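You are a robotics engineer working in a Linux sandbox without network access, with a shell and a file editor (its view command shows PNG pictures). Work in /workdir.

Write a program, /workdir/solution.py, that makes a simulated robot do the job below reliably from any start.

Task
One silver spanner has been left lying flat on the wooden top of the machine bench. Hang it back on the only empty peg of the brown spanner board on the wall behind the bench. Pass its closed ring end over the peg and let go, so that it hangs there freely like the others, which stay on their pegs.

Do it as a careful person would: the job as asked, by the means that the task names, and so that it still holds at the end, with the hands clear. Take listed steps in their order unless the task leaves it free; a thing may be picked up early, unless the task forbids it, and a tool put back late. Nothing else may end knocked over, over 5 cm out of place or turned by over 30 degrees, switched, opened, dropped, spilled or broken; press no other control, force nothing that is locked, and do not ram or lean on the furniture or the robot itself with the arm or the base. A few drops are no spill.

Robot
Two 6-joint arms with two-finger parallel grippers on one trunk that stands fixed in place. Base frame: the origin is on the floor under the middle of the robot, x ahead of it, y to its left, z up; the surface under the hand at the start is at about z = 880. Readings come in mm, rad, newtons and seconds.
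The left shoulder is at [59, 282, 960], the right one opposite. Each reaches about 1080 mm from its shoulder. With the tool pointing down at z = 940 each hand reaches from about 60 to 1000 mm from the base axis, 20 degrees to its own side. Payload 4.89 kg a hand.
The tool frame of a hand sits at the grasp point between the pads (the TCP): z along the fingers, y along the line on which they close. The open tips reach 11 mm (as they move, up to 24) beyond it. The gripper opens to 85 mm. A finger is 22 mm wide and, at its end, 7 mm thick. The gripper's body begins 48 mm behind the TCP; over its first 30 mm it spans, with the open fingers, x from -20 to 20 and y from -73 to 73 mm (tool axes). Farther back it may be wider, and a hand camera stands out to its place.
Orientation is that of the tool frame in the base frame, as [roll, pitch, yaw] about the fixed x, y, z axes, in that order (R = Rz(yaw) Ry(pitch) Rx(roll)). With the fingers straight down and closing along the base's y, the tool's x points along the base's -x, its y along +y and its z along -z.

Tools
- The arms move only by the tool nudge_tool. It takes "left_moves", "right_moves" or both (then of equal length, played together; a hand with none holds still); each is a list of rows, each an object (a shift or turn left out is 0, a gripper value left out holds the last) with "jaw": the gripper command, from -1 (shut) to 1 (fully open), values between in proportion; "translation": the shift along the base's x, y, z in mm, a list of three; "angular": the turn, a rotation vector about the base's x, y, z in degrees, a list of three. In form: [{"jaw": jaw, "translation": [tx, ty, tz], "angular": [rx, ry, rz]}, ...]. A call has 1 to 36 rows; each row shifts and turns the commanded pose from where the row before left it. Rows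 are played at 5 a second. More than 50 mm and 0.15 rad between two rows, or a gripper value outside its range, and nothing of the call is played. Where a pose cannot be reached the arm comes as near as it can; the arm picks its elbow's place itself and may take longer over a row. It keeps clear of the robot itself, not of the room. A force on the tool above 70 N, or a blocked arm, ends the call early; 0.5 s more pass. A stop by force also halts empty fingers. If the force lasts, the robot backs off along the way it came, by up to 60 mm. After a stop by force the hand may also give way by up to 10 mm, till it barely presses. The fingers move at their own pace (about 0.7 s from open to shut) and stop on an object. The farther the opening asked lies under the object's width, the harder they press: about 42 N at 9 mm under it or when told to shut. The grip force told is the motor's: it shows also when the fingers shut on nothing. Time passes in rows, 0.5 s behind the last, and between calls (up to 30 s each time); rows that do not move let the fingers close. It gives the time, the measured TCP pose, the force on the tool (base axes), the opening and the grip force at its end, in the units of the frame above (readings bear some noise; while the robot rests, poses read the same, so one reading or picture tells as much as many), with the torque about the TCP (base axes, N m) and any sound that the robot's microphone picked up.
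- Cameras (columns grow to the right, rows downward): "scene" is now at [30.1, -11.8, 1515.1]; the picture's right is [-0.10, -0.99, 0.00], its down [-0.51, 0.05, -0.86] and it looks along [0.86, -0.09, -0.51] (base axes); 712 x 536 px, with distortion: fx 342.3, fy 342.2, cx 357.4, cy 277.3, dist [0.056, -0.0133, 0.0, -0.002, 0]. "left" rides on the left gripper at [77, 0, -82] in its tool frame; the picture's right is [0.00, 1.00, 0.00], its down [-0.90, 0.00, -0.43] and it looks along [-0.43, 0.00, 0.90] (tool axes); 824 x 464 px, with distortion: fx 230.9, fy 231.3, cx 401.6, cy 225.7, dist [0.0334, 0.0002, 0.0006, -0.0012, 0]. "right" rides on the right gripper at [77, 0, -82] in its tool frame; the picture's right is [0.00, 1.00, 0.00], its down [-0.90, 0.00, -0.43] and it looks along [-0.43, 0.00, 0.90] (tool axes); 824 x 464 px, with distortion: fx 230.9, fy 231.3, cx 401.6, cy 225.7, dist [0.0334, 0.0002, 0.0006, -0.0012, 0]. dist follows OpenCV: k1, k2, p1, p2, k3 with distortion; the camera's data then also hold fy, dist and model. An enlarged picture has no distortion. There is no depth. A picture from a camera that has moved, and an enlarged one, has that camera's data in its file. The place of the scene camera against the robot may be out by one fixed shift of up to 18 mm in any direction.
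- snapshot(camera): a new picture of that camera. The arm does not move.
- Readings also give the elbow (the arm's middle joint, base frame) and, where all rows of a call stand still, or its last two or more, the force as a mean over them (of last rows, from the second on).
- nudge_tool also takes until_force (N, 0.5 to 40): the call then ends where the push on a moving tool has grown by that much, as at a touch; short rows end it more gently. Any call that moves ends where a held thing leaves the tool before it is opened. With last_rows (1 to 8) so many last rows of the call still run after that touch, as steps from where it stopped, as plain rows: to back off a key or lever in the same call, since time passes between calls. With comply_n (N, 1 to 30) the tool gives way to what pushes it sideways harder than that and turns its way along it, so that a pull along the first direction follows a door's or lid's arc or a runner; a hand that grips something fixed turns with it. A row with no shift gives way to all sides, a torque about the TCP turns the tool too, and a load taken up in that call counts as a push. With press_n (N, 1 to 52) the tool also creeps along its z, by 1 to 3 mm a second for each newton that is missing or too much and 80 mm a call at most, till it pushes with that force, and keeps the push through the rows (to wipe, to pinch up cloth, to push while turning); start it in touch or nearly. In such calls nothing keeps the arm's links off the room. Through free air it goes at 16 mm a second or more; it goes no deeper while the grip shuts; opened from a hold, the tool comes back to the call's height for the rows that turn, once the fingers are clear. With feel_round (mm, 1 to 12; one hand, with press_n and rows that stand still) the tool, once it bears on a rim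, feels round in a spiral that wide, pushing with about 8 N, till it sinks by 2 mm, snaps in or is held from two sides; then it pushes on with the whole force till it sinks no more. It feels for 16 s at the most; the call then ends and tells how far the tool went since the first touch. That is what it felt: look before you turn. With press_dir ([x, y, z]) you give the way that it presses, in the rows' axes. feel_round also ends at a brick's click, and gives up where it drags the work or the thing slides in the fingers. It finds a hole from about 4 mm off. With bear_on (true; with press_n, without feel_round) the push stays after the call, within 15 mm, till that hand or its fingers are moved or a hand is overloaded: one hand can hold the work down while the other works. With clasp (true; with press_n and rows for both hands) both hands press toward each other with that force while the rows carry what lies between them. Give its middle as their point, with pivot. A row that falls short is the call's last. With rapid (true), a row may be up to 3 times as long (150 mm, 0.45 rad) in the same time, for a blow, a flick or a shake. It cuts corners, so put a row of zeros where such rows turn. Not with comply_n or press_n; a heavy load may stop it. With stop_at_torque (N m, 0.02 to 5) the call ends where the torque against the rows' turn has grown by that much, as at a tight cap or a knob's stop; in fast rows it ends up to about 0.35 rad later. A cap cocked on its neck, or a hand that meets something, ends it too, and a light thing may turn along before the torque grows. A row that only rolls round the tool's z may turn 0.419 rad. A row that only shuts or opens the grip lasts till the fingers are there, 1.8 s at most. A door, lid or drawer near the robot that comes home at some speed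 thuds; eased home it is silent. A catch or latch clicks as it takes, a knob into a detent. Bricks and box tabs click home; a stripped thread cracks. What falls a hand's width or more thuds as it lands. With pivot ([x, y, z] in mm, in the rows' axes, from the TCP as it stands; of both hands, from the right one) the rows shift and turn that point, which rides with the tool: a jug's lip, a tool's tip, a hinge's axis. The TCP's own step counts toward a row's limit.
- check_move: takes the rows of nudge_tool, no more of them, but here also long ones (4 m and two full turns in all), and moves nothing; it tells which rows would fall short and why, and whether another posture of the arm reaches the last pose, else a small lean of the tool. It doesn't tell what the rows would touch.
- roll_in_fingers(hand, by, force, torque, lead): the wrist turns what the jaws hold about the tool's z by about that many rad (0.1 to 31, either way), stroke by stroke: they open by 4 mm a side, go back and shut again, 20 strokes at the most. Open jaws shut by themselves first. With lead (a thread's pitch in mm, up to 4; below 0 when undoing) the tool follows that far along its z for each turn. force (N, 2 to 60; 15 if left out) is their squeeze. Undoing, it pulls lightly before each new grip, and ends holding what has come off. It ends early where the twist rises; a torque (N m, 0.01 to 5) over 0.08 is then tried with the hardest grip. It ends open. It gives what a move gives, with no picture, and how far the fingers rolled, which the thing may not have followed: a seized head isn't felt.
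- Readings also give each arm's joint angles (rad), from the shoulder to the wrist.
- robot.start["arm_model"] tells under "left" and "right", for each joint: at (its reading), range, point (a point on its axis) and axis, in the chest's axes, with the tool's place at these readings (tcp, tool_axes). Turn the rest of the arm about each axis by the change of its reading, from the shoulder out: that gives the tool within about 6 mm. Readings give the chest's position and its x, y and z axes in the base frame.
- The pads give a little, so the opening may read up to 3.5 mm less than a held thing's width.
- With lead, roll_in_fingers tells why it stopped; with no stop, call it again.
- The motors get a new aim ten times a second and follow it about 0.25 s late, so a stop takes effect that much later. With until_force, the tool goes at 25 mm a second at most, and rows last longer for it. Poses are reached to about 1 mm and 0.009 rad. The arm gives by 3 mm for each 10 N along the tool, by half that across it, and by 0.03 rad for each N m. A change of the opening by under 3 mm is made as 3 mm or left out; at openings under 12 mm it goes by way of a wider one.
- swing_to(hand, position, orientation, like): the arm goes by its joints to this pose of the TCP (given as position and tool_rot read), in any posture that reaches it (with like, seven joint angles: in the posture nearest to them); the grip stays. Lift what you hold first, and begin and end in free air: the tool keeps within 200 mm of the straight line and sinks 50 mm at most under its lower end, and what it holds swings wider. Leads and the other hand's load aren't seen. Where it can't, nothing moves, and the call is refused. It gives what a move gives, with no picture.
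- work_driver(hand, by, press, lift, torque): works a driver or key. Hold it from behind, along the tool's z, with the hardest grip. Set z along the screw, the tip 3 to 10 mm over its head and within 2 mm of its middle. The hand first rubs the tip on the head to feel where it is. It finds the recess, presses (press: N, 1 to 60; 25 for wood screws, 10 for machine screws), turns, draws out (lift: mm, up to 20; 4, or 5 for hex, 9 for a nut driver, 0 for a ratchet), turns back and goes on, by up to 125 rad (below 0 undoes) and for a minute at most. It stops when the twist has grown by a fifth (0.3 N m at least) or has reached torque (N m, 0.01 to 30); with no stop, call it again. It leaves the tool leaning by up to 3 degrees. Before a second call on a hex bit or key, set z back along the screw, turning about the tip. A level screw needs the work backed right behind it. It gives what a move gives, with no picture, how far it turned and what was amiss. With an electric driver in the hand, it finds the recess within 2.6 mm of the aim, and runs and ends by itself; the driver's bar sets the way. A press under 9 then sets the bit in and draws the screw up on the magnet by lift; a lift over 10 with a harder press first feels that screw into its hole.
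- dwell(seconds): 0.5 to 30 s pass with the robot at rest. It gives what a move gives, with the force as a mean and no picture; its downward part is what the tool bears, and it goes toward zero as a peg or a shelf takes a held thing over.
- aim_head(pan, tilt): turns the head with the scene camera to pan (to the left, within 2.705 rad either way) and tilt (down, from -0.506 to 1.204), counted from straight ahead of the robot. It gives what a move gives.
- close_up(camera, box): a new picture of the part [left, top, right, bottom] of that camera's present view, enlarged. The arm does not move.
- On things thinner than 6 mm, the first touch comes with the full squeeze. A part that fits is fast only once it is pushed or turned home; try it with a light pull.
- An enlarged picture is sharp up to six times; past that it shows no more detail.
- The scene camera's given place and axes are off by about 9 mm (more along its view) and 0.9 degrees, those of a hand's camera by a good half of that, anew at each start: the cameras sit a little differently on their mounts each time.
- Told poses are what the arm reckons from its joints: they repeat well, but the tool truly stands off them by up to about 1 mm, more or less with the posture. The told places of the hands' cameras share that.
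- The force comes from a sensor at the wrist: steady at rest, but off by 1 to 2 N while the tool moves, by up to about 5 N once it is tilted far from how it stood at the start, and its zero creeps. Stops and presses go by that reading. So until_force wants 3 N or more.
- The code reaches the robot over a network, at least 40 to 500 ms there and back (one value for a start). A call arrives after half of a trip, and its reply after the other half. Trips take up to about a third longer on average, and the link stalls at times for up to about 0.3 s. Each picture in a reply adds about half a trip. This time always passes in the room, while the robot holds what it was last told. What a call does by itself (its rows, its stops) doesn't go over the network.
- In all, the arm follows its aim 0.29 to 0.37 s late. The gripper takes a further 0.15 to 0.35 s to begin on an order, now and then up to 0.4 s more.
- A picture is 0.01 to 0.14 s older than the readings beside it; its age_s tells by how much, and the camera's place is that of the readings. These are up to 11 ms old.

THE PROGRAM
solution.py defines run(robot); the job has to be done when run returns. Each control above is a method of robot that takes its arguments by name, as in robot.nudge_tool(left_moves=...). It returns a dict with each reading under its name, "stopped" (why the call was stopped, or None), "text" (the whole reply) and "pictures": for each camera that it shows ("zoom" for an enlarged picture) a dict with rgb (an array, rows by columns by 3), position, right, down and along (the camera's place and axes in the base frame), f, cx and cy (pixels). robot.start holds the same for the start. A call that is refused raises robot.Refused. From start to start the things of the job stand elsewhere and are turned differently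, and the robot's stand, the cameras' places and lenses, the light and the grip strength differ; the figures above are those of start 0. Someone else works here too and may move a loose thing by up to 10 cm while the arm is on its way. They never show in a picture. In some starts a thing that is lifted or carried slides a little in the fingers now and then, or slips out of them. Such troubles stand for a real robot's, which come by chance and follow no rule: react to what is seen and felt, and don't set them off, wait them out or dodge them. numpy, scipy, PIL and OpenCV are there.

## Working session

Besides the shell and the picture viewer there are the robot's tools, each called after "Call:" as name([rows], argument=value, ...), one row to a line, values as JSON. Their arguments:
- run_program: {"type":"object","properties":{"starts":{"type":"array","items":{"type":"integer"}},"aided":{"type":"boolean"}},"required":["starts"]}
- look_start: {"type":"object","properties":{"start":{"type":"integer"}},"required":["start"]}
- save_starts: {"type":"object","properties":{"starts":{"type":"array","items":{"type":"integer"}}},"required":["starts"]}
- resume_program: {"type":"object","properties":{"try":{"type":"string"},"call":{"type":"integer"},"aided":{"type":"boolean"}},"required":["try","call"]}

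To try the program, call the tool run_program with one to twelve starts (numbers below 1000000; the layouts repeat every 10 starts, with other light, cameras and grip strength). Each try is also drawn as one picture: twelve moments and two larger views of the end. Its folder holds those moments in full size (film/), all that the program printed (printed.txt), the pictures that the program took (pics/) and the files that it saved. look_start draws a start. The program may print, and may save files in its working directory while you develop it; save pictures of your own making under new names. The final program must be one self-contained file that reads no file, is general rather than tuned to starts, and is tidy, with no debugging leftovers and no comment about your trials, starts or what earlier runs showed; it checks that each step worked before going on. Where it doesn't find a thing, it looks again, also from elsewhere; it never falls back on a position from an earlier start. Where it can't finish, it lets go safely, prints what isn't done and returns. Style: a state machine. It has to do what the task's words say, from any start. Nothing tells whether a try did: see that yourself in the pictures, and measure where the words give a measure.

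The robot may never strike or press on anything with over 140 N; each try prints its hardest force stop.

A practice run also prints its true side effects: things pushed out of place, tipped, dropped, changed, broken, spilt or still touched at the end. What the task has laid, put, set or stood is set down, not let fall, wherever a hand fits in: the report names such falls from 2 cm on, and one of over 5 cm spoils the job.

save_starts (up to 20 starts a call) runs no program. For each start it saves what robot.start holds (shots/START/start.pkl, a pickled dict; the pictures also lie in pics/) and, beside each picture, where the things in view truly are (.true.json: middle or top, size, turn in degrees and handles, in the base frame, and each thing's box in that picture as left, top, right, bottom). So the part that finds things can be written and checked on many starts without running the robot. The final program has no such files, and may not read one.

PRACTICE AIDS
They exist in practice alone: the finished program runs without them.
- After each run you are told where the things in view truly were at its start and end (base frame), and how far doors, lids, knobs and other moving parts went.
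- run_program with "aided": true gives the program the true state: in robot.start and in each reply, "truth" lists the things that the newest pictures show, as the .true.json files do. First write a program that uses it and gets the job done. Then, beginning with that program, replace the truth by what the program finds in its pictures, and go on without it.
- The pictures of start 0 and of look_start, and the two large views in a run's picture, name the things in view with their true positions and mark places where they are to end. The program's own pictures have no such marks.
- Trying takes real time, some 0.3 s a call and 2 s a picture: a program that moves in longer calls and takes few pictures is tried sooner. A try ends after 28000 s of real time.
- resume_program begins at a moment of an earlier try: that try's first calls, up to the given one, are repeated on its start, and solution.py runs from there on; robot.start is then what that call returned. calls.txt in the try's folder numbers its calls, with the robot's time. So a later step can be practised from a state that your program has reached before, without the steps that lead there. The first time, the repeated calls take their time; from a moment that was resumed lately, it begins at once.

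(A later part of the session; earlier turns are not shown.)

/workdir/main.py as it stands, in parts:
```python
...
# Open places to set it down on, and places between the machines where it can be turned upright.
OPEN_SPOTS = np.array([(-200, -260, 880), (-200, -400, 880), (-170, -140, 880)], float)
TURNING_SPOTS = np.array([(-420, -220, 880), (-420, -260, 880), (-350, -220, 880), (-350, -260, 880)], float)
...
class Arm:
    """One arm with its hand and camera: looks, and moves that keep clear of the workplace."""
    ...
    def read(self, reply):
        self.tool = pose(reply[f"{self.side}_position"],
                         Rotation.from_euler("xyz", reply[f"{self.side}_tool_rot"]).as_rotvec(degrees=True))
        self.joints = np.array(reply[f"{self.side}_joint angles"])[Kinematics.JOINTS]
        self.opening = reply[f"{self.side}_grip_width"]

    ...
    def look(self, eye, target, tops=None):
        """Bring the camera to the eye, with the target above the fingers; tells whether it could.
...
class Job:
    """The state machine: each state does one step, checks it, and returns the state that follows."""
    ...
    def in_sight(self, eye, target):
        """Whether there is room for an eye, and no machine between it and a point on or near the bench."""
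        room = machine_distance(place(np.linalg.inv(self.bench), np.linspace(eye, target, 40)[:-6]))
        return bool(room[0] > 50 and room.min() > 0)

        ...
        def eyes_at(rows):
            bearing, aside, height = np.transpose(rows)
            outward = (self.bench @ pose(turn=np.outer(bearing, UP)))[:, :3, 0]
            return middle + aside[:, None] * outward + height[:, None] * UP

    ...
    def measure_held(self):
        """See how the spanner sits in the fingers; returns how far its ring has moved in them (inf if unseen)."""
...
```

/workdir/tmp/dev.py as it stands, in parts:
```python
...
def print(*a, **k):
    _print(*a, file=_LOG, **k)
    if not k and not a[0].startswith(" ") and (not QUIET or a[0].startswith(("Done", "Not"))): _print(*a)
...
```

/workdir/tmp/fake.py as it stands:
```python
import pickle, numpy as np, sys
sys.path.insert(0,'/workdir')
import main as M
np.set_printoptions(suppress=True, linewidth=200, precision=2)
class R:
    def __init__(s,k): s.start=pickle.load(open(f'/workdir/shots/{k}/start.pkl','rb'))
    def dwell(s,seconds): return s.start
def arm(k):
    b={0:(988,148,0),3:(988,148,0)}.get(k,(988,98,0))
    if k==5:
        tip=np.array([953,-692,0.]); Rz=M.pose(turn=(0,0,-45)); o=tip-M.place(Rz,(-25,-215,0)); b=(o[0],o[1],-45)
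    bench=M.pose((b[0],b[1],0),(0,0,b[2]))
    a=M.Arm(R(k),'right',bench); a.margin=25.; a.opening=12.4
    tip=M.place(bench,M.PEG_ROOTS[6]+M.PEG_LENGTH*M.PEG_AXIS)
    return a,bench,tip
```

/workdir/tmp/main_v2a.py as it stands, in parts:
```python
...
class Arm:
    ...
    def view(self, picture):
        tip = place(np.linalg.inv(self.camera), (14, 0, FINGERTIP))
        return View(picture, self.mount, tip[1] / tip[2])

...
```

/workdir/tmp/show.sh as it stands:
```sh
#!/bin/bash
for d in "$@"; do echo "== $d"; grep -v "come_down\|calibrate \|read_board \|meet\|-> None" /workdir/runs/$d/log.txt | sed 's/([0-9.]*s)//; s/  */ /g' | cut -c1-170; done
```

Call:
run_program(starts=[3,4,5], aided=true)

```text
start 3: the program ran to its end; ended at 633 s after 218 calls; force stops 0; side effects: none; picture: runs/024_start3/film.png
truly, at the start (base frame, mm): spanner middle [373.0, 0.0, 883.0], turned 90.0 degrees; seventh spanner peg top [963.0, -65.0, 1547.0], turned -90.0 degrees; arbor press ram middle [490.0, 130.0, 1175.0], slid to 0.0 (shut 0.0, open 78.0); ultrasonic bath lid middle [538.0, -350.0, 1078.0], turned to -0.0 degrees (shut 0.0, open 100.0); arbor press lever middle [612.0, 62.0, 1342.0], turned to 0.0 degrees (shut 0.0, open 124.0); ultrasonic start button middle [432.0, -360.0, 935.0], slid to -0.0 (shut 0.0, open 5.0); ultrasonic timer dial middle [429.0, -295.0, 920.0], turned to 0.0 degrees (shut 0.0, open 60.0); ultrasonic bath switch middle [424.0, -230.0, 919.0], turned to -25.0 degrees (shut -25.0, open 25.0); drill quill middle [510.0, 630.0, 1253.0], slid to -0.0 (shut 0.0, open 70.0); drill guard middle [445.0, 630.0, 1215.0], turned to 0.0 degrees (shut 0.0, open 110.0); cream case bearing middle [429.0, -70.0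, 958.0], slid to 0.0 (shut 0.0, open 10.0); drill feed lever middle [529.0, 545.0, 1475.0], turned to -0.0 degrees (shut 0.0, open 100.0); drilled mounting plate middle [480.0, 430.0, 886.0], turned 78.0 degrees; crankcase half middle [429.0, -70.0, 917.0], turned 90.0 degrees; greasy bearing middle [350.0, -450.0, 885.0], turned 90.0 degrees; shop rag middle [728.0, 392.0, 881.0], its own corners [[827.0, 288.0, 881.0], [833.0, 486.0, 881.0], [634.0, 492.0, 881.0], [628.0, 295.0, 881.0]], 100% lying open
truly, at the end (base frame, mm): spanner middle [962.0, -65.0, 1455.0], turned -85.0 degrees; seventh spanner peg top [963.0, -65.0, 1547.0], turned -90.0 degrees; arbor press ram middle [490.0, 130.0, 1175.0], slid to 0.0 (shut 0.0, open 78.0); ultrasonic bath lid middle [538.0, -350.0, 1078.0], turned to -0.0 degrees (shut 0.0, open 100.0); arbor press lever middle [612.0, 62.0, 1342.0], turned to 0.0 degrees (shut 0.0, open 124.0); ultrasonic start button middle [432.0, -360.0, 935.0], slid to -0.0 (shut 0.0, open 5.0); ultrasonic timer dial middle [429.0, -295.0, 920.0], turned to 0.0 degrees (shut 0.0, open 60.0); ultrasonic bath switch middle [424.0, -230.0, 919.0], turned to -25.0 degrees (shut -25.0, open 25.0); drill quill middle [510.0, 630.0, 1253.0], slid to -0.0 (shut 0.0, open 70.0); cream case bearing middle [429.0, -70.0, 958.0], slid to 0.0 (shut 0.0, open 10.0); drill guard middle [445.0, 630.0, 1215.0], turned to 0.0 degrees (shut 0.0, open 110.0); drill feed lever middle [529.0, 545.0, 1475.0], turned to -0.0 degrees (shut 0.0, open 100.0); drilled mounting plate middle [480.0, 430.0, 886.0], turned 78.0 degrees; crankcase half middle [429.0, -70.0, 917.0], turned 90.0 degrees; greasy bearing middle [350.0, -450.0, 885.0], turned 90.0 degrees; shop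 rag middle [728.0, 392.0, 881.0], its own corners [[827.0, 288.0, 881.0], [833.0, 486.0, 881.0], [634.0, 492.0, 881.0], [628.0, 295.0, 881.0]], 100% lying open
truly, parts that move: arbor press ram slides from 0 (shut) to 78 (open) mm: 0 at the start, 0 to 0 on the way, 0 at the end; ultrasonic bath lid turns from 0 (shut) to 100 (open) degrees: -0 at the start, -0 to -0 on the way, -0 at the end; arbor press lever turns from 0 (shut) to 124 (open) degrees: 0 at the start, 0 to 0 on the way, 0 at the end; ultrasonic start button slides from 0 (shut) to 5 (open) mm: -0 at the start, -0 to -0 on the way, -0 at the end; ultrasonic timer dial turns from 0 (shut) to 60 (open) degrees: 0 at the start, 0 to 0 on the way, 0 at the end; ultrasonic bath switch turns from -25 (shut) to 25 (open) degrees: -25 at the start, -25 to -25 on the way, -25 at the end; drill quill slides from 0 (shut) to 70 (open) mm: -0 at the start, -0 to -0 on the way, -0 at the end; drill guard turns from 0 (shut) to 110 (open) degrees: 0 at the start, 0 to 0 on the way, 0 at the end
Done: the spanner hangs on its peg.

start 4: the program ran to its end; ended at 630 s after 220 calls; force stops 0; side effects: none; picture: runs/024_start4/film.png
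truly, at the start (base frame, mm): spanner middle [389.0, -50.0, 883.0], turned 90.0 degrees; seventh spanner peg top [963.0, -115.0, 1547.0], turned -90.0 degrees; ultrasonic bath lid middle [538.0, -400.0, 1078.0], turned to -0.0 degrees (shut 0.0, open 100.0); arbor press ram middle [490.0, 80.0, 1175.0], slid to 0.0 (shut 0.0, open 78.0); drill quill middle [510.0, 580.0, 1253.0], slid to -0.0 (shut 0.0, open 70.0); drill guard middle [445.0, 580.0, 1215.0], turned to 0.0 degrees (shut 0.0, open 110.0); arbor press lever middle [612.0, 12.0, 1342.0], turned to 0.0 degrees (shut 0.0, open 124.0); ultrasonic bath switch middle [424.0, -280.0, 919.0], turned to -25.0 degrees (shut -25.0, open 25.0); cream case bearing middle [445.0, -120.0, 958.0], slid to 0.0 (shut 0.0, open 10.0); drill feed lever middle [529.0, 495.0, 1475.0], turned to -0.0 degrees (shut 0.0, open 100.0); ultrasonic timer dial middle [429.0, -345.0, 920.0], turned to -0.0 degrees (shut 0.0, open 60.0); ultrasonic start button middle [432.0, -410.0, 935.0], slid to -0.0 (shut 0.0, open 5.0); drilled mounting plate middle [480.0, 380.0, 886.0], turned 78.0 degrees; crankcase half middle [445.0, -120.0, 917.0], turned 90.0 degrees; shop rag middle [728.0, 342.0, 881.0], its own corners [[827.0, 238.0, 881.0], [833.0, 436.0, 881.0], [634.0, 442.0, 881.0], [628.0, 245.0, 881.0]], 100% lying open; greasy bearing middle [350.0, -500.0, 885.0], turned 90.0 degrees
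truly, at the end (base frame, mm): spanner middle [960.0, -115.0, 1455.0], turned -85.0 degrees; seventh spanner peg top [963.0, -115.0, 1547.0], turned -90.0 degrees; ultrasonic bath lid middle [538.0, -400.0, 1078.0], turned to -0.0 degrees (shut 0.0, open 100.0); arbor press ram middle [490.0, 80.0, 1175.0], slid to 0.0 (shut 0.0, open 78.0); drill quill middle [510.0, 580.0, 1253.0], slid to -0.0 (shut 0.0, open 70.0); drill guard middle [445.0, 580.0, 1215.0], turned to 0.0 degrees (shut 0.0, open 110.0); arbor press lever middle [612.0, 12.0, 1342.0], turned to 0.0 degrees (shut 0.0, open 124.0); ultrasonic bath switch middle [424.0, -280.0, 919.0], turned to -25.0 degrees (shut -25.0, open 25.0); cream case bearing middle [445.0, -120.0, 958.0], slid to 0.0 (shut 0.0, open 10.0); drill feed lever middle [529.0, 495.0, 1475.0], turned to -0.0 degrees (shut 0.0, open 100.0); ultrasonic timer dial middle [429.0, -345.0, 920.0], turned to -0.0 degrees (shut 0.0, open 60.0); ultrasonic start button middle [432.0, -410.0, 935.0], slid to -0.0 (shut 0.0, open 5.0); drilled mounting plate middle [480.0, 380.0, 886.0], turned 78.0 degrees; crankcase half middle [445.0, -120.0, 917.0], turned 90.0 degrees; shop rag middle [728.0, 342.0, 881.0], its own corners [[827.0, 238.0, 881.0], [833.0, 436.0, 881.0], [634.0, 442.0, 881.0], [628.0, 245.0, 881.0]], 100% lying open; greasy bearing middle [350.0, -500.0, 885.0], turned 90.0 degrees
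truly, parts that move: ultrasonic bath lid turns from 0 (shut) to 100 (open) degrees: -0 at the start, -0 to -0 on the way, -0 at the end; arbor press ram slides from 0 (shut) to 78 (open) mm: 0 at the start, 0 to 0 on the way, 0 at the end; drill quill slides from 0 (shut) to 70 (open) mm: -0 at the start, -0 to -0 on the way, -0 at the end; drill guard turns from 0 (shut) to 110 (open) degrees: 0 at the start, 0 to 0 on the way, 0 at the end; arbor press lever turns from 0 (shut) to 124 (open) degrees: 0 at the start, 0 to 0 on the way, 0 at the end; ultrasonic bath switch turns from -25 (shut) to 25 (open) degrees: -25 at the start, -25 to -25 on the way, -25 at the end; cream case bearing slides from 0 (shut) to 10 (open) mm: 0 at the start, 0 to 0 on the way, 0 at the end; drill feed lever turns from 0 (shut) to 100 (open) degrees: -0 at the start, -0 to -0 on the way, -0 at the end
Done: the spanner hangs on its peg.

start 5: the program ran to its end; ended at 379 s after 146 calls; force stops 0; side effects: none; picture: runs/024_start5/film.png
truly, at the start (base frame, mm): spanner middle [732.0, -378.0, 883.0], turned 45.0 degrees; seventh spanner peg top [953.0, -692.0, 1547.0], turned -135.0 degrees; arbor press ram middle [757.0, -219.0, 1175.0], slid to 0.0 (shut 0.0, open 78.0); arbor press lever middle [795.0, -354.0, 1342.0], turned to 0.0 degrees (shut 0.0, open 124.0); ultrasonic bath switch middle [456.0, -427.0, 919.0], turned to -25.0 degrees (shut -25.0, open 25.0); ultrasonic bath lid middle [451.0, -592.0, 1078.0], turned to -0.0 degrees (shut 0.0, open 100.0); ultrasonic timer dial middle [413.0, -477.0, 920.0], turned to -0.0 degrees (shut 0.0, open 60.0); cream case bearing middle [722.0, -467.0, 958.0], slid to 0.0 (shut 0.0, open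 10.0); ultrasonic start button middle [369.0, -524.0, 935.0], slid to -0.0 (shut 0.0, open 5.0); crankcase half middle [722.0, -467.0, 917.0], turned 45.0 degrees
truly, at the end (base frame, mm): spanner middle [952.0, -690.0, 1455.0], turned -136.0 degrees; seventh spanner peg top [953.0, -692.0, 1547.0], turned -135.0 degrees; arbor press ram middle [757.0, -219.0, 1175.0], slid to 0.0 (shut 0.0, open 78.0); arbor press lever middle [795.0, -354.0, 1342.0], turned to 0.0 degrees (shut 0.0, open 124.0); ultrasonic bath switch middle [456.0, -427.0, 919.0], turned to -25.0 degrees (shut -25.0, open 25.0); ultrasonic bath lid middle [451.0, -592.0, 1078.0], turned to -0.0 degrees (shut 0.0, open 100.0); ultrasonic timer dial middle [413.0, -477.0, 920.0], turned to -0.0 degrees (shut 0.0, open 60.0); cream case bearing middle [722.0, -467.0, 958.0], slid to 0.0 (shut 0.0, open 10.0); ultrasonic start button middle [369.0, -524.0, 935.0], slid to -0.0 (shut 0.0, open 5.0); crankcase half middle [722.0, -467.0, 917.0], turned 45.0 degrees
truly, parts that move: arbor press ram slides from 0 (shut) to 78 (open) mm: 0 at the start, 0 to 0 on the way, 0 at the end; arbor press lever turns from 0 (shut) to 124 (open) degrees: 0 at the start, 0 to 0 on the way, 0 at the end; ultrasonic bath switch turns from -25 (shut) to 25 (open) degrees: -25 at the start, -25 to -25 on the way, -25 at the end; ultrasonic bath lid turns from 0 (shut) to 100 (open) degrees: -0 at the start, -0 to -0 on the way, -0 at the end; ultrasonic timer dial turns from 0 (shut) to 60 (open) degrees: -0 at the start, -0 to -0 on the way, -0 at the end; cream case bearing slides from 0 (shut) to 10 (open) mm: 0 at the start, 0 to 0 on the way, 0 at the end; ultrasonic start button slides from 0 (shut)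 to 5 (open) mm: -0 at the start, -0 to -0 on the way, -0 at the end; bearings drawer slides from 0 (shut) to 336 (open) mm: 0 at the start, 0 to 0 on the way, 0 at the end
Done: the spanner hangs on its peg.
```

```bash
cd /workdir; for r in 024_start3 024_start4 024_start5; do tmp/show.sh $r | sed 's/route.*//; s/detect_spanner.*-> /det /; s/plan_grasp bench [^]]*]/grasp/' | grep -v "at_rest\|^ *$\|inspect TRUE" | cut -c1-110 | tr '\n' '|' ; echo; echo; done
```

```text
== 024_start3|START_SEARCH det 0.57 [372.3 -1.9 882.3] x[-1. 0. 0.01] roll -3 | grasp [72. 0. 20.7] [0. 0. 0.] 24.4 |REACH_DOWN TAKE LIFT |lift: the spanner has slipped in the fingers|RECOVER recover tool [ 533. -71. 1194.] w 0.0 last [ 551. -82. 1183.] |START_SEARCH det 0.09 [291. 174.8 887.5] x[ 0.04 -1. -0.02] roll -31 | det 0.57 [576.6 -46.6 882.9] x[0.87 0.49 0. ] roll 0 | grasp [96. -0.2 22.4] [-5. 0. 0.] 24.4 |REACH_DOWN TAKE LIFT |lift: the spanner has slipped in the fingers|RECOVER recover tool [ 566. -54. 1026.] w 0.0 last [576. -46. 954.] |START_SEARCH det 0.53 [577. -46.2 881.6] x[ 0.86 0.51 -0.01] roll -5 | grasp [96. 0. 20.7] [0. 0. 0.] 24.4 |REACH_DOWN TAKE LIFT |CARRY | measure_held 3.2 [94.3 0.2 23.2] [-0.5 -1.7 -0.3] |CARRY | measure_held 0.3 [94.2 0.1 22.9] [ 0.3 -3.1 0.1] |AIM FORCED DROP at row 4|THREAD measure_held 80.5 [14.2 -1. 32. ] [ -0.5 -41.3 0.4] |thread: the spanner has moved in the fingers|RECOVER recover tool [ 869. -85. 1463.] w 12.7 last [577. -46. 882.] |CARRY LAY_DOWN |lay_down: the spanner has slipped in the fingers|RECOVER recover tool [ 726. -82. 1117.] w 0.0 last [ 687. -116. 1127.] |START_SEARCH det 0.48 [ 776.7 -157.8 882.4] x[-0.25 0.97 0.01] roll 1 | grasp [96. 0. 20.7] [0. 0. 0.] 24.4 |REACH_DOWN TAKE LIFT |lift: the spanner has slipped in the fingers|RECOVER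 recover tool [ 780. -170. 1029.] w 0.0 last [ 777. -157. 959.] |START_SEARCH det 0.61 [ 780.2 -156.9 882.4] x[-0.29 0.96 0. ] roll -3 | grasp [96. 0. 20.7] [0. 0. 0.] 24.4 |REACH_DOWN TAKE LIFT |CARRY | measure_held 5.4 [96.4 0.2 25.8] [ 0. -4.3 0. ] |CARRY | measure_held 0.3 [96.4 0.2 26.1] [ 0.1 -4.1 0.1] |THREAD measure_held 0.1 [96.3 0.2 26.1] [ 0.4 -4.4 0.2] |RELEASE VERIFY FINISH RECOVER Done: the spanner hangs on its peg.|

== 024_start4|START_SEARCH det 0.47 [390.2 -50.6 883.2] x[-1. 0. -0.02] roll -2 | grasp [76. 0. 20.7] [0. 0. 0.] 24.4 |REACH_DOWN TAKE LIFT |lift: the spanner has slipped in the fingers|RECOVER recover tool [ 596. -105. 1225.] w 0.0 last [ 614. -113. 1217.] |START_SEARCH det 0.46 [746.6 -76.9 885.4] x[ 0.95 -0.32 0.01] roll 2 | grasp [96. 0. 20.7] [0. 0. 0.] 24.4 |REACH_DOWN TAKE LIFT |CARRY | measure_held 4.3 [91.9 0.2 22.4] [ 0.2 -1.1 0.6] |CARRY | measure_held 0.0 [91.8 0.3 22.3] [-0.8 -1.5 0.5] | FORCED DROP at row 1|THREAD measure_held 71.7 [20.2 0.2 18.9] [ 0.3 3. -0.1] |thread: the spanner has moved in the fingers|RECOVER recover tool [ 876. -103. 1465.] w 12.7 last [747. -77. 885.] |CARRY LAY_DOWN |lay_down: the spanner has slipped in the fingers|RECOVER recover tool [ 776. -114. 1049.] w 0.0 last [ 824. -159. 1038.] |START_SEARCH det 0.41 [ 792.6 -128.8 884.5] x[-0.9 0.44 -0.03] roll -6 | grasp [96. 0. 20.7] [0. 0. 0.] 24.4 |REACH_DOWN TAKE LIFT |lift: the spanner has slipped in the fingers|RECOVER recover tool [ 819. -127. 1215.] w 0.0 last [ 832. -116. 1198.] |START_SEARCH det 0.54 [ 837.3 -111.5 884.1] x[0.73 0.69 0.01] roll 2 | grasp [96. 0. 20.7] [0. 0. 0.] 24.4 |REACH_DOWN TAKE LIFT |CARRY | measure_held 74.7 [20.7 0.2 22.3] [0. 9.8 0.5] |CARRY LAY_DOWN | FORCED DROP at row 2|lay_down: row 1 steps farther than a row can; nothing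 moved|RECOVER recover tool [ 642. -207. 1396.] w 12.7 last [ 837. -112. 884.] |CARRY LAY_DOWN |lay_down: the spanner has slipped in the fingers|RECOVER recover tool [ 751. -196. 1148.] w 0.0 last [ 763. -138. 1110.] |START_SEARCH det 0.40 [ 723.3 -127.8 884.8] x[-0.53 -0.85 -0.01] roll -2 | grasp [96. 0. 20.7] [0. 0. 0.] 24.4 |REACH_DOWN TAKE LIFT |CARRY | measure_held 1.5 [95.8 0.3 22.4] [-1. -2.1 0.5] |THREAD measure_held 0.3 [95.7 0.3 22.2] [-0.8 -2.5 0.4] |RELEASE VERIFY FINISH RECOVER Done: the spanner hangs on its peg.|

== 024_start5|START_SEARCH det 0.11 [ 731.6 -379.4 884.9] x[-0.7 0.71 0. ] roll -2 | det 0.46 [ 730.9 -380.9 882.7] x[-0.7 0.71 0. ] roll 0 | grasp [76. 0. 20.7] [0. 0. 0.] 24.4 |REACH_DOWN TAKE LIFT |CARRY | measure_held 1.9 [76.4 0.3 22.8] [ 0.3 -2.3 -0.1] |AIM FORCED DROP at row 0|THREAD measure_held 60.2 [16.5 -0.6 28.7] [ 0.2 -7.3 0.1] |thread: the spanner has moved in the fingers|RECOVER recover tool [ 878. -640. 1480.] w 12.8 last [ 731. -381. 883.] |CARRY LAY_DOWN |START_SEARCH det 0.57 [ 802.5 -601. 883.8] x[ 0.71 0.71 -0.02] roll -8 | grasp [96. 0. 20.7] [0. 0. 0.] 24.4 |REACH_DOWN reach_down: the fingers came down on something|RECOVER recover tool [ 794. -608. 1020.] w 24.4 last [ 802. -601. 884.] |START_SEARCH det 0.53 [ 832. -553.4 884.1] x[ 0.71 0.7 -0.01] roll 4 | grasp [96. 0. 20.7] [0. 0. 0.] 24.4 |REACH_DOWN TAKE LIFT |CARRY | measure_held 1.7 [97.3 0.2 21.9] [ 0.1 -2.3 -0.3] |THREAD measure_held 0.2 [97.4 0.2 22. ] [ 0.2 -1.7 0.5] |RELEASE VERIFY FINISH RECOVER Done: the spanner hangs on its peg.|
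```

```bash
cd /workdir && python3 - <<'E'
s=open('main.py').read()
a='OPEN_SPOTS = np.array([(-200, -260, 880), (-200, -400, 880), (-170, -140, 880)], float)'
assert a in s
s=s.replace(a,'OPEN_SPOTS = np.array([(-240, -260, 880), (-220, -320, 880), (-200, -400, 880), (-200, -160, 880)], float)')
open('main.py','w').write(s)
E
cat > tmp/slide.py <<'E'

# let the spanner slide to its ring before the peg, several times, and watch the laying down
QUIET = True
_n = {"left": 4}
_aim = Job.aim
@_ft.wraps(_aim)
def _a(self):
    if _n["left"] <= 0: return _aim(self)
    _n["left"] -= 1
    print("    FORCED SLIDE")
    self.arm.read(self.robot.nudge_tool(right_moves=[{"jaw": -0.65}, {}, {}, {"jaw": -1}, {}, {}, {}, {}]))
    return self.carry
Job.aim = _a
_tta = Arm.travel_to_any
def _t2(self, tools, room=None, rise=0.0):
    r = _tta(self, tools, room, rise)
    if r and room == 2 and self.held is not None:
        keep = self.held.copy(); JOB.measure_held(); self.held = keep
    return r
Arm.travel_to_any = _t2
def run(robot):
    global JOB
    JOB = Job(robot); JOB.run()
E
cat main.py tmp/dev.py tmp/slide.py > solution.py; python3 -c "import solution"; rm -f log.txt
```

```text
(no output)
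```

Call:
run_program(starts=[0,7], aided=true)

```text
start 0: the program ran to its end; ended at 734 s after 267 calls; force stops 0; side effects: none; picture: runs/025_start0/film.png
truly, at the start (base frame, mm): spanner middle [331.0, -11.0, 883.0], turned 33.0 degrees; seventh spanner peg top [963.0, -65.0, 1547.0], turned -90.0 degrees; arbor press ram middle [490.0, 130.0, 1175.0], slid to 0.0 (shut 0.0, open 78.0); ultrasonic bath lid middle [538.0, -350.0, 1078.0], turned to -0.0 degrees (shut 0.0, open 100.0); arbor press lever middle [612.0, 62.0, 1342.0], turned to 0.0 degrees (shut 0.0, open 124.0); ultrasonic start button middle [432.0, -360.0, 935.0], slid to -0.0 (shut 0.0, open 5.0); ultrasonic timer dial middle [429.0, -295.0, 920.0], turned to 0.0 degrees (shut 0.0, open 60.0); ultrasonic bath switch middle [424.0, -230.0, 919.0], turned to -25.0 degrees (shut -25.0, open 25.0); drill quill middle [510.0, 630.0, 1253.0], slid to -0.0 (shut 0.0, open 70.0); cream case bearing middle [598.0, -70.0, 958.0], slid to 0.0 (shut 0.0, open 10.0); drilled mounting plate middle [480.0, 430.0, 886.0], turned 78.0 degrees; crankcase half middle [598.0, -70.0, 917.0], turned 90.0 degrees; greasy bearing middle [350.0, -450.0, 885.0], turned 90.0 degrees; shop rag middle [728.0, 392.0, 881.0], its own corners [[827.0, 288.0, 881.0], [833.0, 486.0, 881.0], [634.0, 492.0, 881.0], [628.0, 295.0, 881.0]], 100% lying open
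truly, at the end (base frame, mm): spanner middle [960.0, -64.0, 1455.0], turned -84.0 degrees; seventh spanner peg top [963.0, -65.0, 1547.0], turned -90.0 degrees; arbor press ram middle [490.0, 130.0, 1175.0], slid to 0.0 (shut 0.0, open 78.0); ultrasonic bath lid middle [538.0, -350.0, 1078.0], turned to -0.0 degrees (shut 0.0, open 100.0); arbor press lever middle [612.0, 62.0, 1342.0], turned to 0.0 degrees (shut 0.0, open 124.0); ultrasonic start button middle [432.0, -360.0, 935.0], slid to -0.0 (shut 0.0, open 5.0); ultrasonic timer dial middle [429.0, -295.0, 920.0], turned to 0.0 degrees (shut 0.0, open 60.0); ultrasonic bath switch middle [424.0, -230.0, 919.0], turned to -25.0 degrees (shut -25.0, open 25.0); drill quill middle [510.0, 630.0, 1253.0], slid to -0.0 (shut 0.0, open 70.0); cream case bearing middle [598.0, -70.0, 958.0], slid to 0.0 (shut 0.0, open 10.0); drilled mounting plate middle [480.0, 430.0, 886.0], turned 78.0 degrees; crankcase half middle [598.0, -70.0, 917.0], turned 90.0 degrees; greasy bearing middle [350.0, -450.0, 885.0], turned 90.0 degrees; shop rag middle [728.0, 392.0, 881.0], its own corners [[827.0, 288.0, 881.0], [833.0, 486.0, 881.0], [634.0, 492.0, 881.0], [628.0, 295.0, 881.0]], 100% lying open
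truly, parts that move: arbor press ram slides from 0 (shut) to 78 (open) mm: 0 at the start, 0 to 0 on the way, 0 at the end; ultrasonic bath lid turns from 0 (shut) to 100 (open) degrees: -0 at the start, -0 to -0 on the way, -0 at the end; arbor press lever turns from 0 (shut) to 124 (open) degrees: 0 at the start, 0 to 0 on the way, 0 at the end; ultrasonic start button slides from 0 (shut) to 5 (open) mm: -0 at the start, -0 to -0 on the way, -0 at the end; ultrasonic timer dial turns from 0 (shut) to 60 (open) degrees: 0 at the start, 0 to 0 on the way, 0 at the end; ultrasonic bath switch turns from -25 (shut) to 25 (open) degrees: -25 at the start, -25 to -25 on the way, -25 at the end; drill quill slides from 0 (shut) to 70 (open) mm: -0 at the start, -0 to -0 on the way, -0 at the end; cream case bearing slides from 0 (shut) to 10 (open) mm: 0 at the start, 0 to 0 on the way, 0 at the end
Done: the spanner hangs on its peg.

start 7: the program ran to its end; ended at 789 s after 246 calls; force stops 0; side effects: none; picture: runs/025_start7/film.png
truly, at the start (base frame, mm): spanner middle [365.0, -50.0, 883.0], turned 90.0 degrees; seventh spanner peg top [963.0, -115.0, 1547.0], turned -90.0 degrees; ultrasonic bath lid middle [538.0, -400.0, 1078.0], turned to -0.0 degrees (shut 0.0, open 100.0); arbor press ram middle [490.0, 80.0, 1175.0], slid to 0.0 (shut 0.0, open 78.0); drill quill middle [510.0, 580.0, 1253.0], slid to -0.0 (shut 0.0, open 70.0); drill guard middle [445.0, 580.0, 1215.0], turned to 0.0 degrees (shut 0.0, open 110.0); arbor press lever middle [612.0, 12.0, 1342.0], turned to 0.0 degrees (shut 0.0, open 124.0); ultrasonic bath switch middle [424.0, -280.0, 919.0], turned to -25.0 degrees (shut -25.0, open 25.0); ultrasonic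 timer dial middle [429.0, -345.0, 920.0], turned to 0.0 degrees (shut 0.0, open 60.0); cream case bearing middle [421.0, -120.0, 958.0], slid to 0.0 (shut 0.0, open 10.0); ultrasonic start button middle [432.0, -410.0, 935.0], slid to -0.0 (shut 0.0, open 5.0); drilled mounting plate middle [480.0, 380.0, 886.0], turned 78.0 degrees; crankcase half middle [421.0, -120.0, 917.0], turned 90.0 degrees; shop rag middle [728.0, 342.0, 881.0], its own corners [[827.0, 238.0, 881.0], [833.0, 436.0, 881.0], [634.0, 442.0, 881.0], [628.0, 245.0, 881.0]], 100% lying open; greasy bearing middle [350.0, -500.0, 885.0], turned 90.0 degrees
truly, at the end (base frame, mm): spanner middle [962.0, -115.0, 1455.0], turned -91.0 degrees; seventh spanner peg top [963.0, -115.0, 1547.0], turned -90.0 degrees; ultrasonic bath lid middle [538.0, -400.0, 1078.0], turned to -0.0 degrees (shut 0.0, open 100.0); arbor press ram middle [490.0, 80.0, 1175.0], slid to 0.0 (shut 0.0, open 78.0); drill quill middle [510.0, 580.0, 1253.0], slid to -0.0 (shut 0.0, open 70.0); drill guard middle [445.0, 580.0, 1215.0], turned to 0.0 degrees (shut 0.0, open 110.0); arbor press lever middle [612.0, 12.0, 1342.0], turned to 0.0 degrees (shut 0.0, open 124.0); ultrasonic bath switch middle [424.0, -280.0, 919.0], turned to -25.0 degrees (shut -25.0, open 25.0); ultrasonic timer dial middle [429.0, -345.0, 920.0], turned to 0.0 degrees (shut 0.0, open 60.0); cream case bearing middle [421.0, -120.0, 958.0], slid to 0.0 (shut 0.0, open 10.0); ultrasonic start button middle [432.0, -410.0, 935.0], slid to -0.0 (shut 0.0, open 5.0); drilled mounting plate middle [480.0, 380.0, 886.0], turned 78.0 degrees; crankcase half middle [421.0, -120.0, 917.0], turned 90.0 degrees; shop rag middle [728.0, 342.0, 881.0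], its own corners [[827.0, 238.0, 881.0], [833.0, 436.0, 881.0], [634.0, 442.0, 881.0], [628.0, 245.0, 881.0]], 100% lying open; greasy bearing middle [350.0, -500.0, 885.0], turned 90.0 degrees
truly, parts that move: ultrasonic bath lid turns from 0 (shut) to 100 (open) degrees: -0 at the start, -0 to -0 on the way, -0 at the end; arbor press ram slides from 0 (shut) to 78 (open) mm: 0 at the start, 0 to 0 on the way, 0 at the end; drill quill slides from 0 (shut) to 70 (open) mm: -0 at the start, -0 to -0 on the way, -0 at the end; drill guard turns from 0 (shut) to 110 (open) degrees: 0 at the start, 0 to 0 on the way, 0 at the end; arbor press lever turns from 0 (shut) to 124 (open) degrees: 0 at the start, 0 to 0 on the way, 0 at the end; ultrasonic bath switch turns from -25 (shut) to 25 (open) degrees: -25 at the start, -25 to -25 on the way, -25 at the end; ultrasonic timer dial turns from 0 (shut) to 60 (open) degrees: 0 at the start, 0 to 0 on the way, 0 at the end; cream case bearing slides from 0 (shut) to 10 (open) mm: 0 at the start, 0 to 0 on the way, 0 at the end
Done: the spanner hangs on its peg.
```

```bash
cd /workdir; for r in 025_start0 025_start7; do tmp/show.sh $r | sed 's/route.*//; s/START_SEARCH detect_spanner.*-> /det /; s/plan_grasp bench [^]]*]/grasp/; s/measure_held/mh/; s/RECOVER recover//; s/REACH_DOWN TAKE LIFT/TAKE/; s/ x\[.*roll.*//; s/last.*//' | grep -v "at_rest\|^ *$\|inspect TRUE" | cut -c1-70 | tr '\n' '|' ; echo; echo; done
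```

```text
== 025_start0|det 0.54 [331.3 -10.5 882.9]| grasp [96. 0. 20.7] [0. 0. 0.] 24.4 |REACH_DOWN reach_down: the fingers came down on something| tool [ 338. -22. 1020.] w 24.8 |det 0.50 [378.2 -47.9 883. ]| grasp [96. 0. 20.7] [0. 0. 0.] 24.4 |TAKE |CARRY | mh 0.9 [96.7 0.1 22.1] [-0.4 0.4 -0.3] | FORCED SLIDE|CARRY | mh 80.1 [16.9 -1. 29. ] [ 0.8 -2.3 -0.2] |CARRY LAY_DOWN | mh 8.9 [22.3 -0. 21.9] [-0.2 13.5 -0.1] |det 0.63 [ 750.2 -108.3 884.8]| grasp [96. 0. 20.7] [0. 0. 0.] 24.4 |TAKE |CARRY | mh 0.7 [96.7 0.1 22.4] [-0.4 0.2 -0.3] | FORCED SLIDE|CARRY | mh 76.9 [19.7 -0.1 23.2] [-0.3 -0.6 0.8] |CARRY LAY_DOWN | mh 1.9 [21.1 -0.2 22. ] [ 0.5 5.2 -0.1] |det 0.66 [ 751.8 -111.7 884.5]| grasp [96. 0. 20.7] [0. 0. 0.] 24.4 |TAKE |CARRY | mh 1.0 [96.8 0.1 22.8] [-0.1 0. -0.3] | FORCED SLIDE|CARRY | mh 81.7 [15.2 -0.7 26.9] [ 1. 13.5 -0.2] |CARRY LAY_DOWN | mh 1.9 [16.9 -0.5 25.9] [-0.3 20.3 0.7] |det 0.62 [ 738. -111. 884.2]| grasp [96. 0. 20.7] [0. 0. 0.] 24.4 |TAKE |CARRY | mh 1.3 [96.5 0. 22.3] [-0.2 0.1 -0.3] | FORCED SLIDE|CARRY | mh 80.8 [16.2 -1.1 31.1] [ 0.4 -2.1 0.3] |CARRY LAY_DOWN | mh 10.4 [22.1 -0.1 22.5] [ 0.9 12.5 -0.5] |det 0.66 [ 749.8 -107.9 884.5]| grasp [96. 0. 20.7] [0. 0. 0.] 24.4 |TAKE |CARRY | mh 1.0 [96.9 0.1 21.9] [-0. -0. 0.4] |THREAD mh 0.1 [96.8 0.1 21.9] [-0.3 0. -0.2] |RELEASE VERIFY FINISH RECOVER Done: the spanner hangs on its peg.|

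== 025_start7|det 0.64 [365. -50.2 882.5]| grasp [76. 0. 20.7] [0. 0. 0.] 24.4 |TAKE |CARRY | mh 1.7 [76.1 0.1 22.3] [-0.2 -1.2 -0.5] | FORCED SLIDE|CARRY | mh 60.4 [16.4 -0.6 31.1] [ 0.2 -7.5 0.4] |CARRY LAY_DOWN | mh 11.0 [22.4 0.1 21.9] [-0.2 9.8 -0.1] |det 0.64 [ 751.5 -155.6 883.6]| grasp [96. 0. 20.7] [0. 0. 0.] 24.4 |TAKE |CARRY | mh 1.0 [96.1 -0. 21.6] [-0.1 -2.8 -0.3] | FORCED SLIDE|CARRY | mh 81.4 [14.9 -0.6 27.9] [ -0.1 -40.4 0.2] |CARRY LAY_DOWN | mh 7.7 [19.1 -0. 21.5] [ 0.2 -17.3 -0.5] |det 0.64 [ 751.9 -153.7 883.5]| grasp [96. 0. 20.7] [0. 0. 0.] 24.4 |TAKE |CARRY | mh 1.2 [95.5 -0.1 22.8] [ 0.2 -0.8 -0.3] | FORCED SLIDE|CARRY | mh 80.4 [15.2 -0.5 27.2] [-0.1 12.3 0.1] |CARRY LAY_DOWN | mh 5.3 [18. -0.3 22.7] [ 0.4 17.8 0.1] |det 0.67 [ 739.9 -159.7 883.3]| grasp [96. 0. 20.7] [0. 0. 0.] 24.4 |TAKE |CARRY | mh 1.2 [95.7 -0. 22.3] [ 0.3 -2.3 -0.3] | FORCED SLIDE|CARRY | mh 81.0 [15. -0.7 29.9] [ -0.5 -40.7 0.3] |CARRY LAY_DOWN | mh 7.5 [18.1 -0. 23.1] [ 0.1 -35.9 -0.2] |det 0.66 [ 751.7 -154.2 883. ]| grasp [96. 0. 20.7] [0. 0. 0.] 24.4 |TAKE |CARRY | mh 1.0 [95.9 0. 21.4] [-0.3 -2.1 -0.3] |THREAD mh 0.1 [95.9 0. 21.5] [-0.2 -1.6 -0.3] |RELEASE VERIFY FINISH RECOVER Done: the spanner hangs on its peg.|
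```

```bash
cd /workdir && awk 'length>120{print FILENAME": "FNR": "length}' main.py; python3 -m pyflakes main.py 2>&1 | head; python3 - <<'E'
import re,ast
s=open('/workdir/main.py').read()
t=ast.parse(s)
names=set()
for n in ast.walk(t):
    if isinstance(n,(ast.FunctionDef,ast.ClassDef)): names.add(n.name)
    if isinstance(n,ast.Name) and isinstance(n.ctx,ast.Store): names.add(n.id)
    if isinstance(n,ast.Attribute) and isinstance(n.ctx,ast.Store): names.add(n.attr)
print([n for n in sorted(names) if len(re.findall(r'\b'+n+r'\b',s))<2])
E
awk 'length>120' main.py; grep -n "def views_round" -A20 main.py
```

```text
main.py: 1149: 121
python3.13: No module named pyflakes
[]
            eyes = [wish] * self.in_sight(wish, middle) + sorted(others, key=lambda eye: np.linalg.norm(eye - wish))[:60]
1138:    def views_round(self, middle, reach, stances):
1139-        """Enlarged views of what lies within reach of a point, from as near to each stance as the camera gets."""
1140-        def eyes_at(rows):
1141-            bearing, aside, height = np.transpose(rows)
1142-            outward = (self.bench @ pose(turn=np.outer(bearing, UP)))[:, :3, 0]
1143-            return middle + aside[:, None] * outward + height[:, None] * UP
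1144-
1145-        region, views = middle + grid((-reach, reach), (-reach, reach), (0,)), []
1146-        others = eyes_at(grid(np.arange(0, 360, 30), (70, 140, 220, 300), (240, 290, 350, 420, 490)))
1147-        others = [eye for eye in others if self.in_sight(eye, middle)]
1148-        for wish in eyes_at(stances):
1149-            eyes = [wish] * self.in_sight(wish, middle) + sorted(others, key=lambda eye: np.linalg.norm(eye - wish))[:60]
1150-            eyes = [eye for eye in eyes if all(np.linalg.norm(eye - view.origin) > 90 for view in views)]
1151-            if any(self.arm.look(eye, middle) for eye in eyes):
1152-                views.append(self.arm.close_up(region))
1153-        return views
1154-
1155-    def start_search(self):
1156-        """List the places to look at, beginning where the spanner was last."""
1157-        self.resume = self.start_search
1158-        self.spots = list(place(self.bench, SEARCH_SPOTS))
```

```bash
cd /workdir && python3 - <<'E'
s=open('main.py').read()
a=s.index("        others = [eye for eye in others if self.in_sight(eye, middle)]"); b=s.index("            if any(self.arm.look(eye, middle) for eye in eyes):")
s=s[:a]+'''        for wish in eyes_at(stances):
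            eyes = (eye for eye in sorted([wish, *others], key=lambda eye: np.linalg.norm(eye - wish))
                    if self.in_sight(eye, middle) and all(np.linalg.norm(eye - view.origin) > 90 for view in views))
'''+s[b:]
s=s.replace("if any(self.arm.look(eye, middle) for eye in eyes):","if any(self.arm.look(eye, middle) for eye in itertools.islice(eyes, 50)):")
open('main.py','w').write(s)
E
OMP_NUM_THREADS=1 python3 tmp/sim.py | head -12; cp main.py tmp/main_v4.py; (cat main.py tmp/dev.py; echo "QUIET = True") > solution.py; python3 -c "import solution"; rm -f log.txt
```

```text
3 (0) 3 (0) 3 (0) 2 (2) 3 (0) 3 (0) 3 (2) 3 (1) 
3 (0) 3 (0) 3 (0) 2 (3) 3 (0) 3 (0) 3 (2) 3 (1) 
(-657, -160) 1s [0, 0, 240] [-121, -70, 240] [0, -140, 240] [140, 0, 240] [0, 140, 240]
(-600, -150) 1s [0, 0, 240] [-140, 0, 240] [0, -140, 240] [140, 0, 240] [0, 140, 240]
(-400, -150) 1s [0, 0, 240] [-140, 0, 240] [0, -140, 240] [140, 0, 240] [61, 35, 350]
(-217, -7) 3s [-35, -61, 290] [-70, -121, 350] [70, -121, 240] [70, -121, 350]
(-63, 11) 4s [-70, -121, 240] [-191, -110, 240] [0, -220, 240] [-70, -121, 350]
(-130, -154) 1s [0, 0, 240] [-140, 0, 240] [0, -140, 240] [0, -70, 350] [-35, 61, 350]
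(-265, -53) 2s [-35, -61, 240] [-121, -70, 290] [0, -140, 290] [61, -35, 290] [-35, -61, 350]
(-200, 100) 6s [0, -140, 290]
(-40, -300) 0s [-35, -61, 240] [-140, 0, 240] [-110, -191, 240] [-35, 61, 240] [-110, 191, 240]
3 routes 85 max t 0.7643866539001465 [ 0 69 11  4  1]
```

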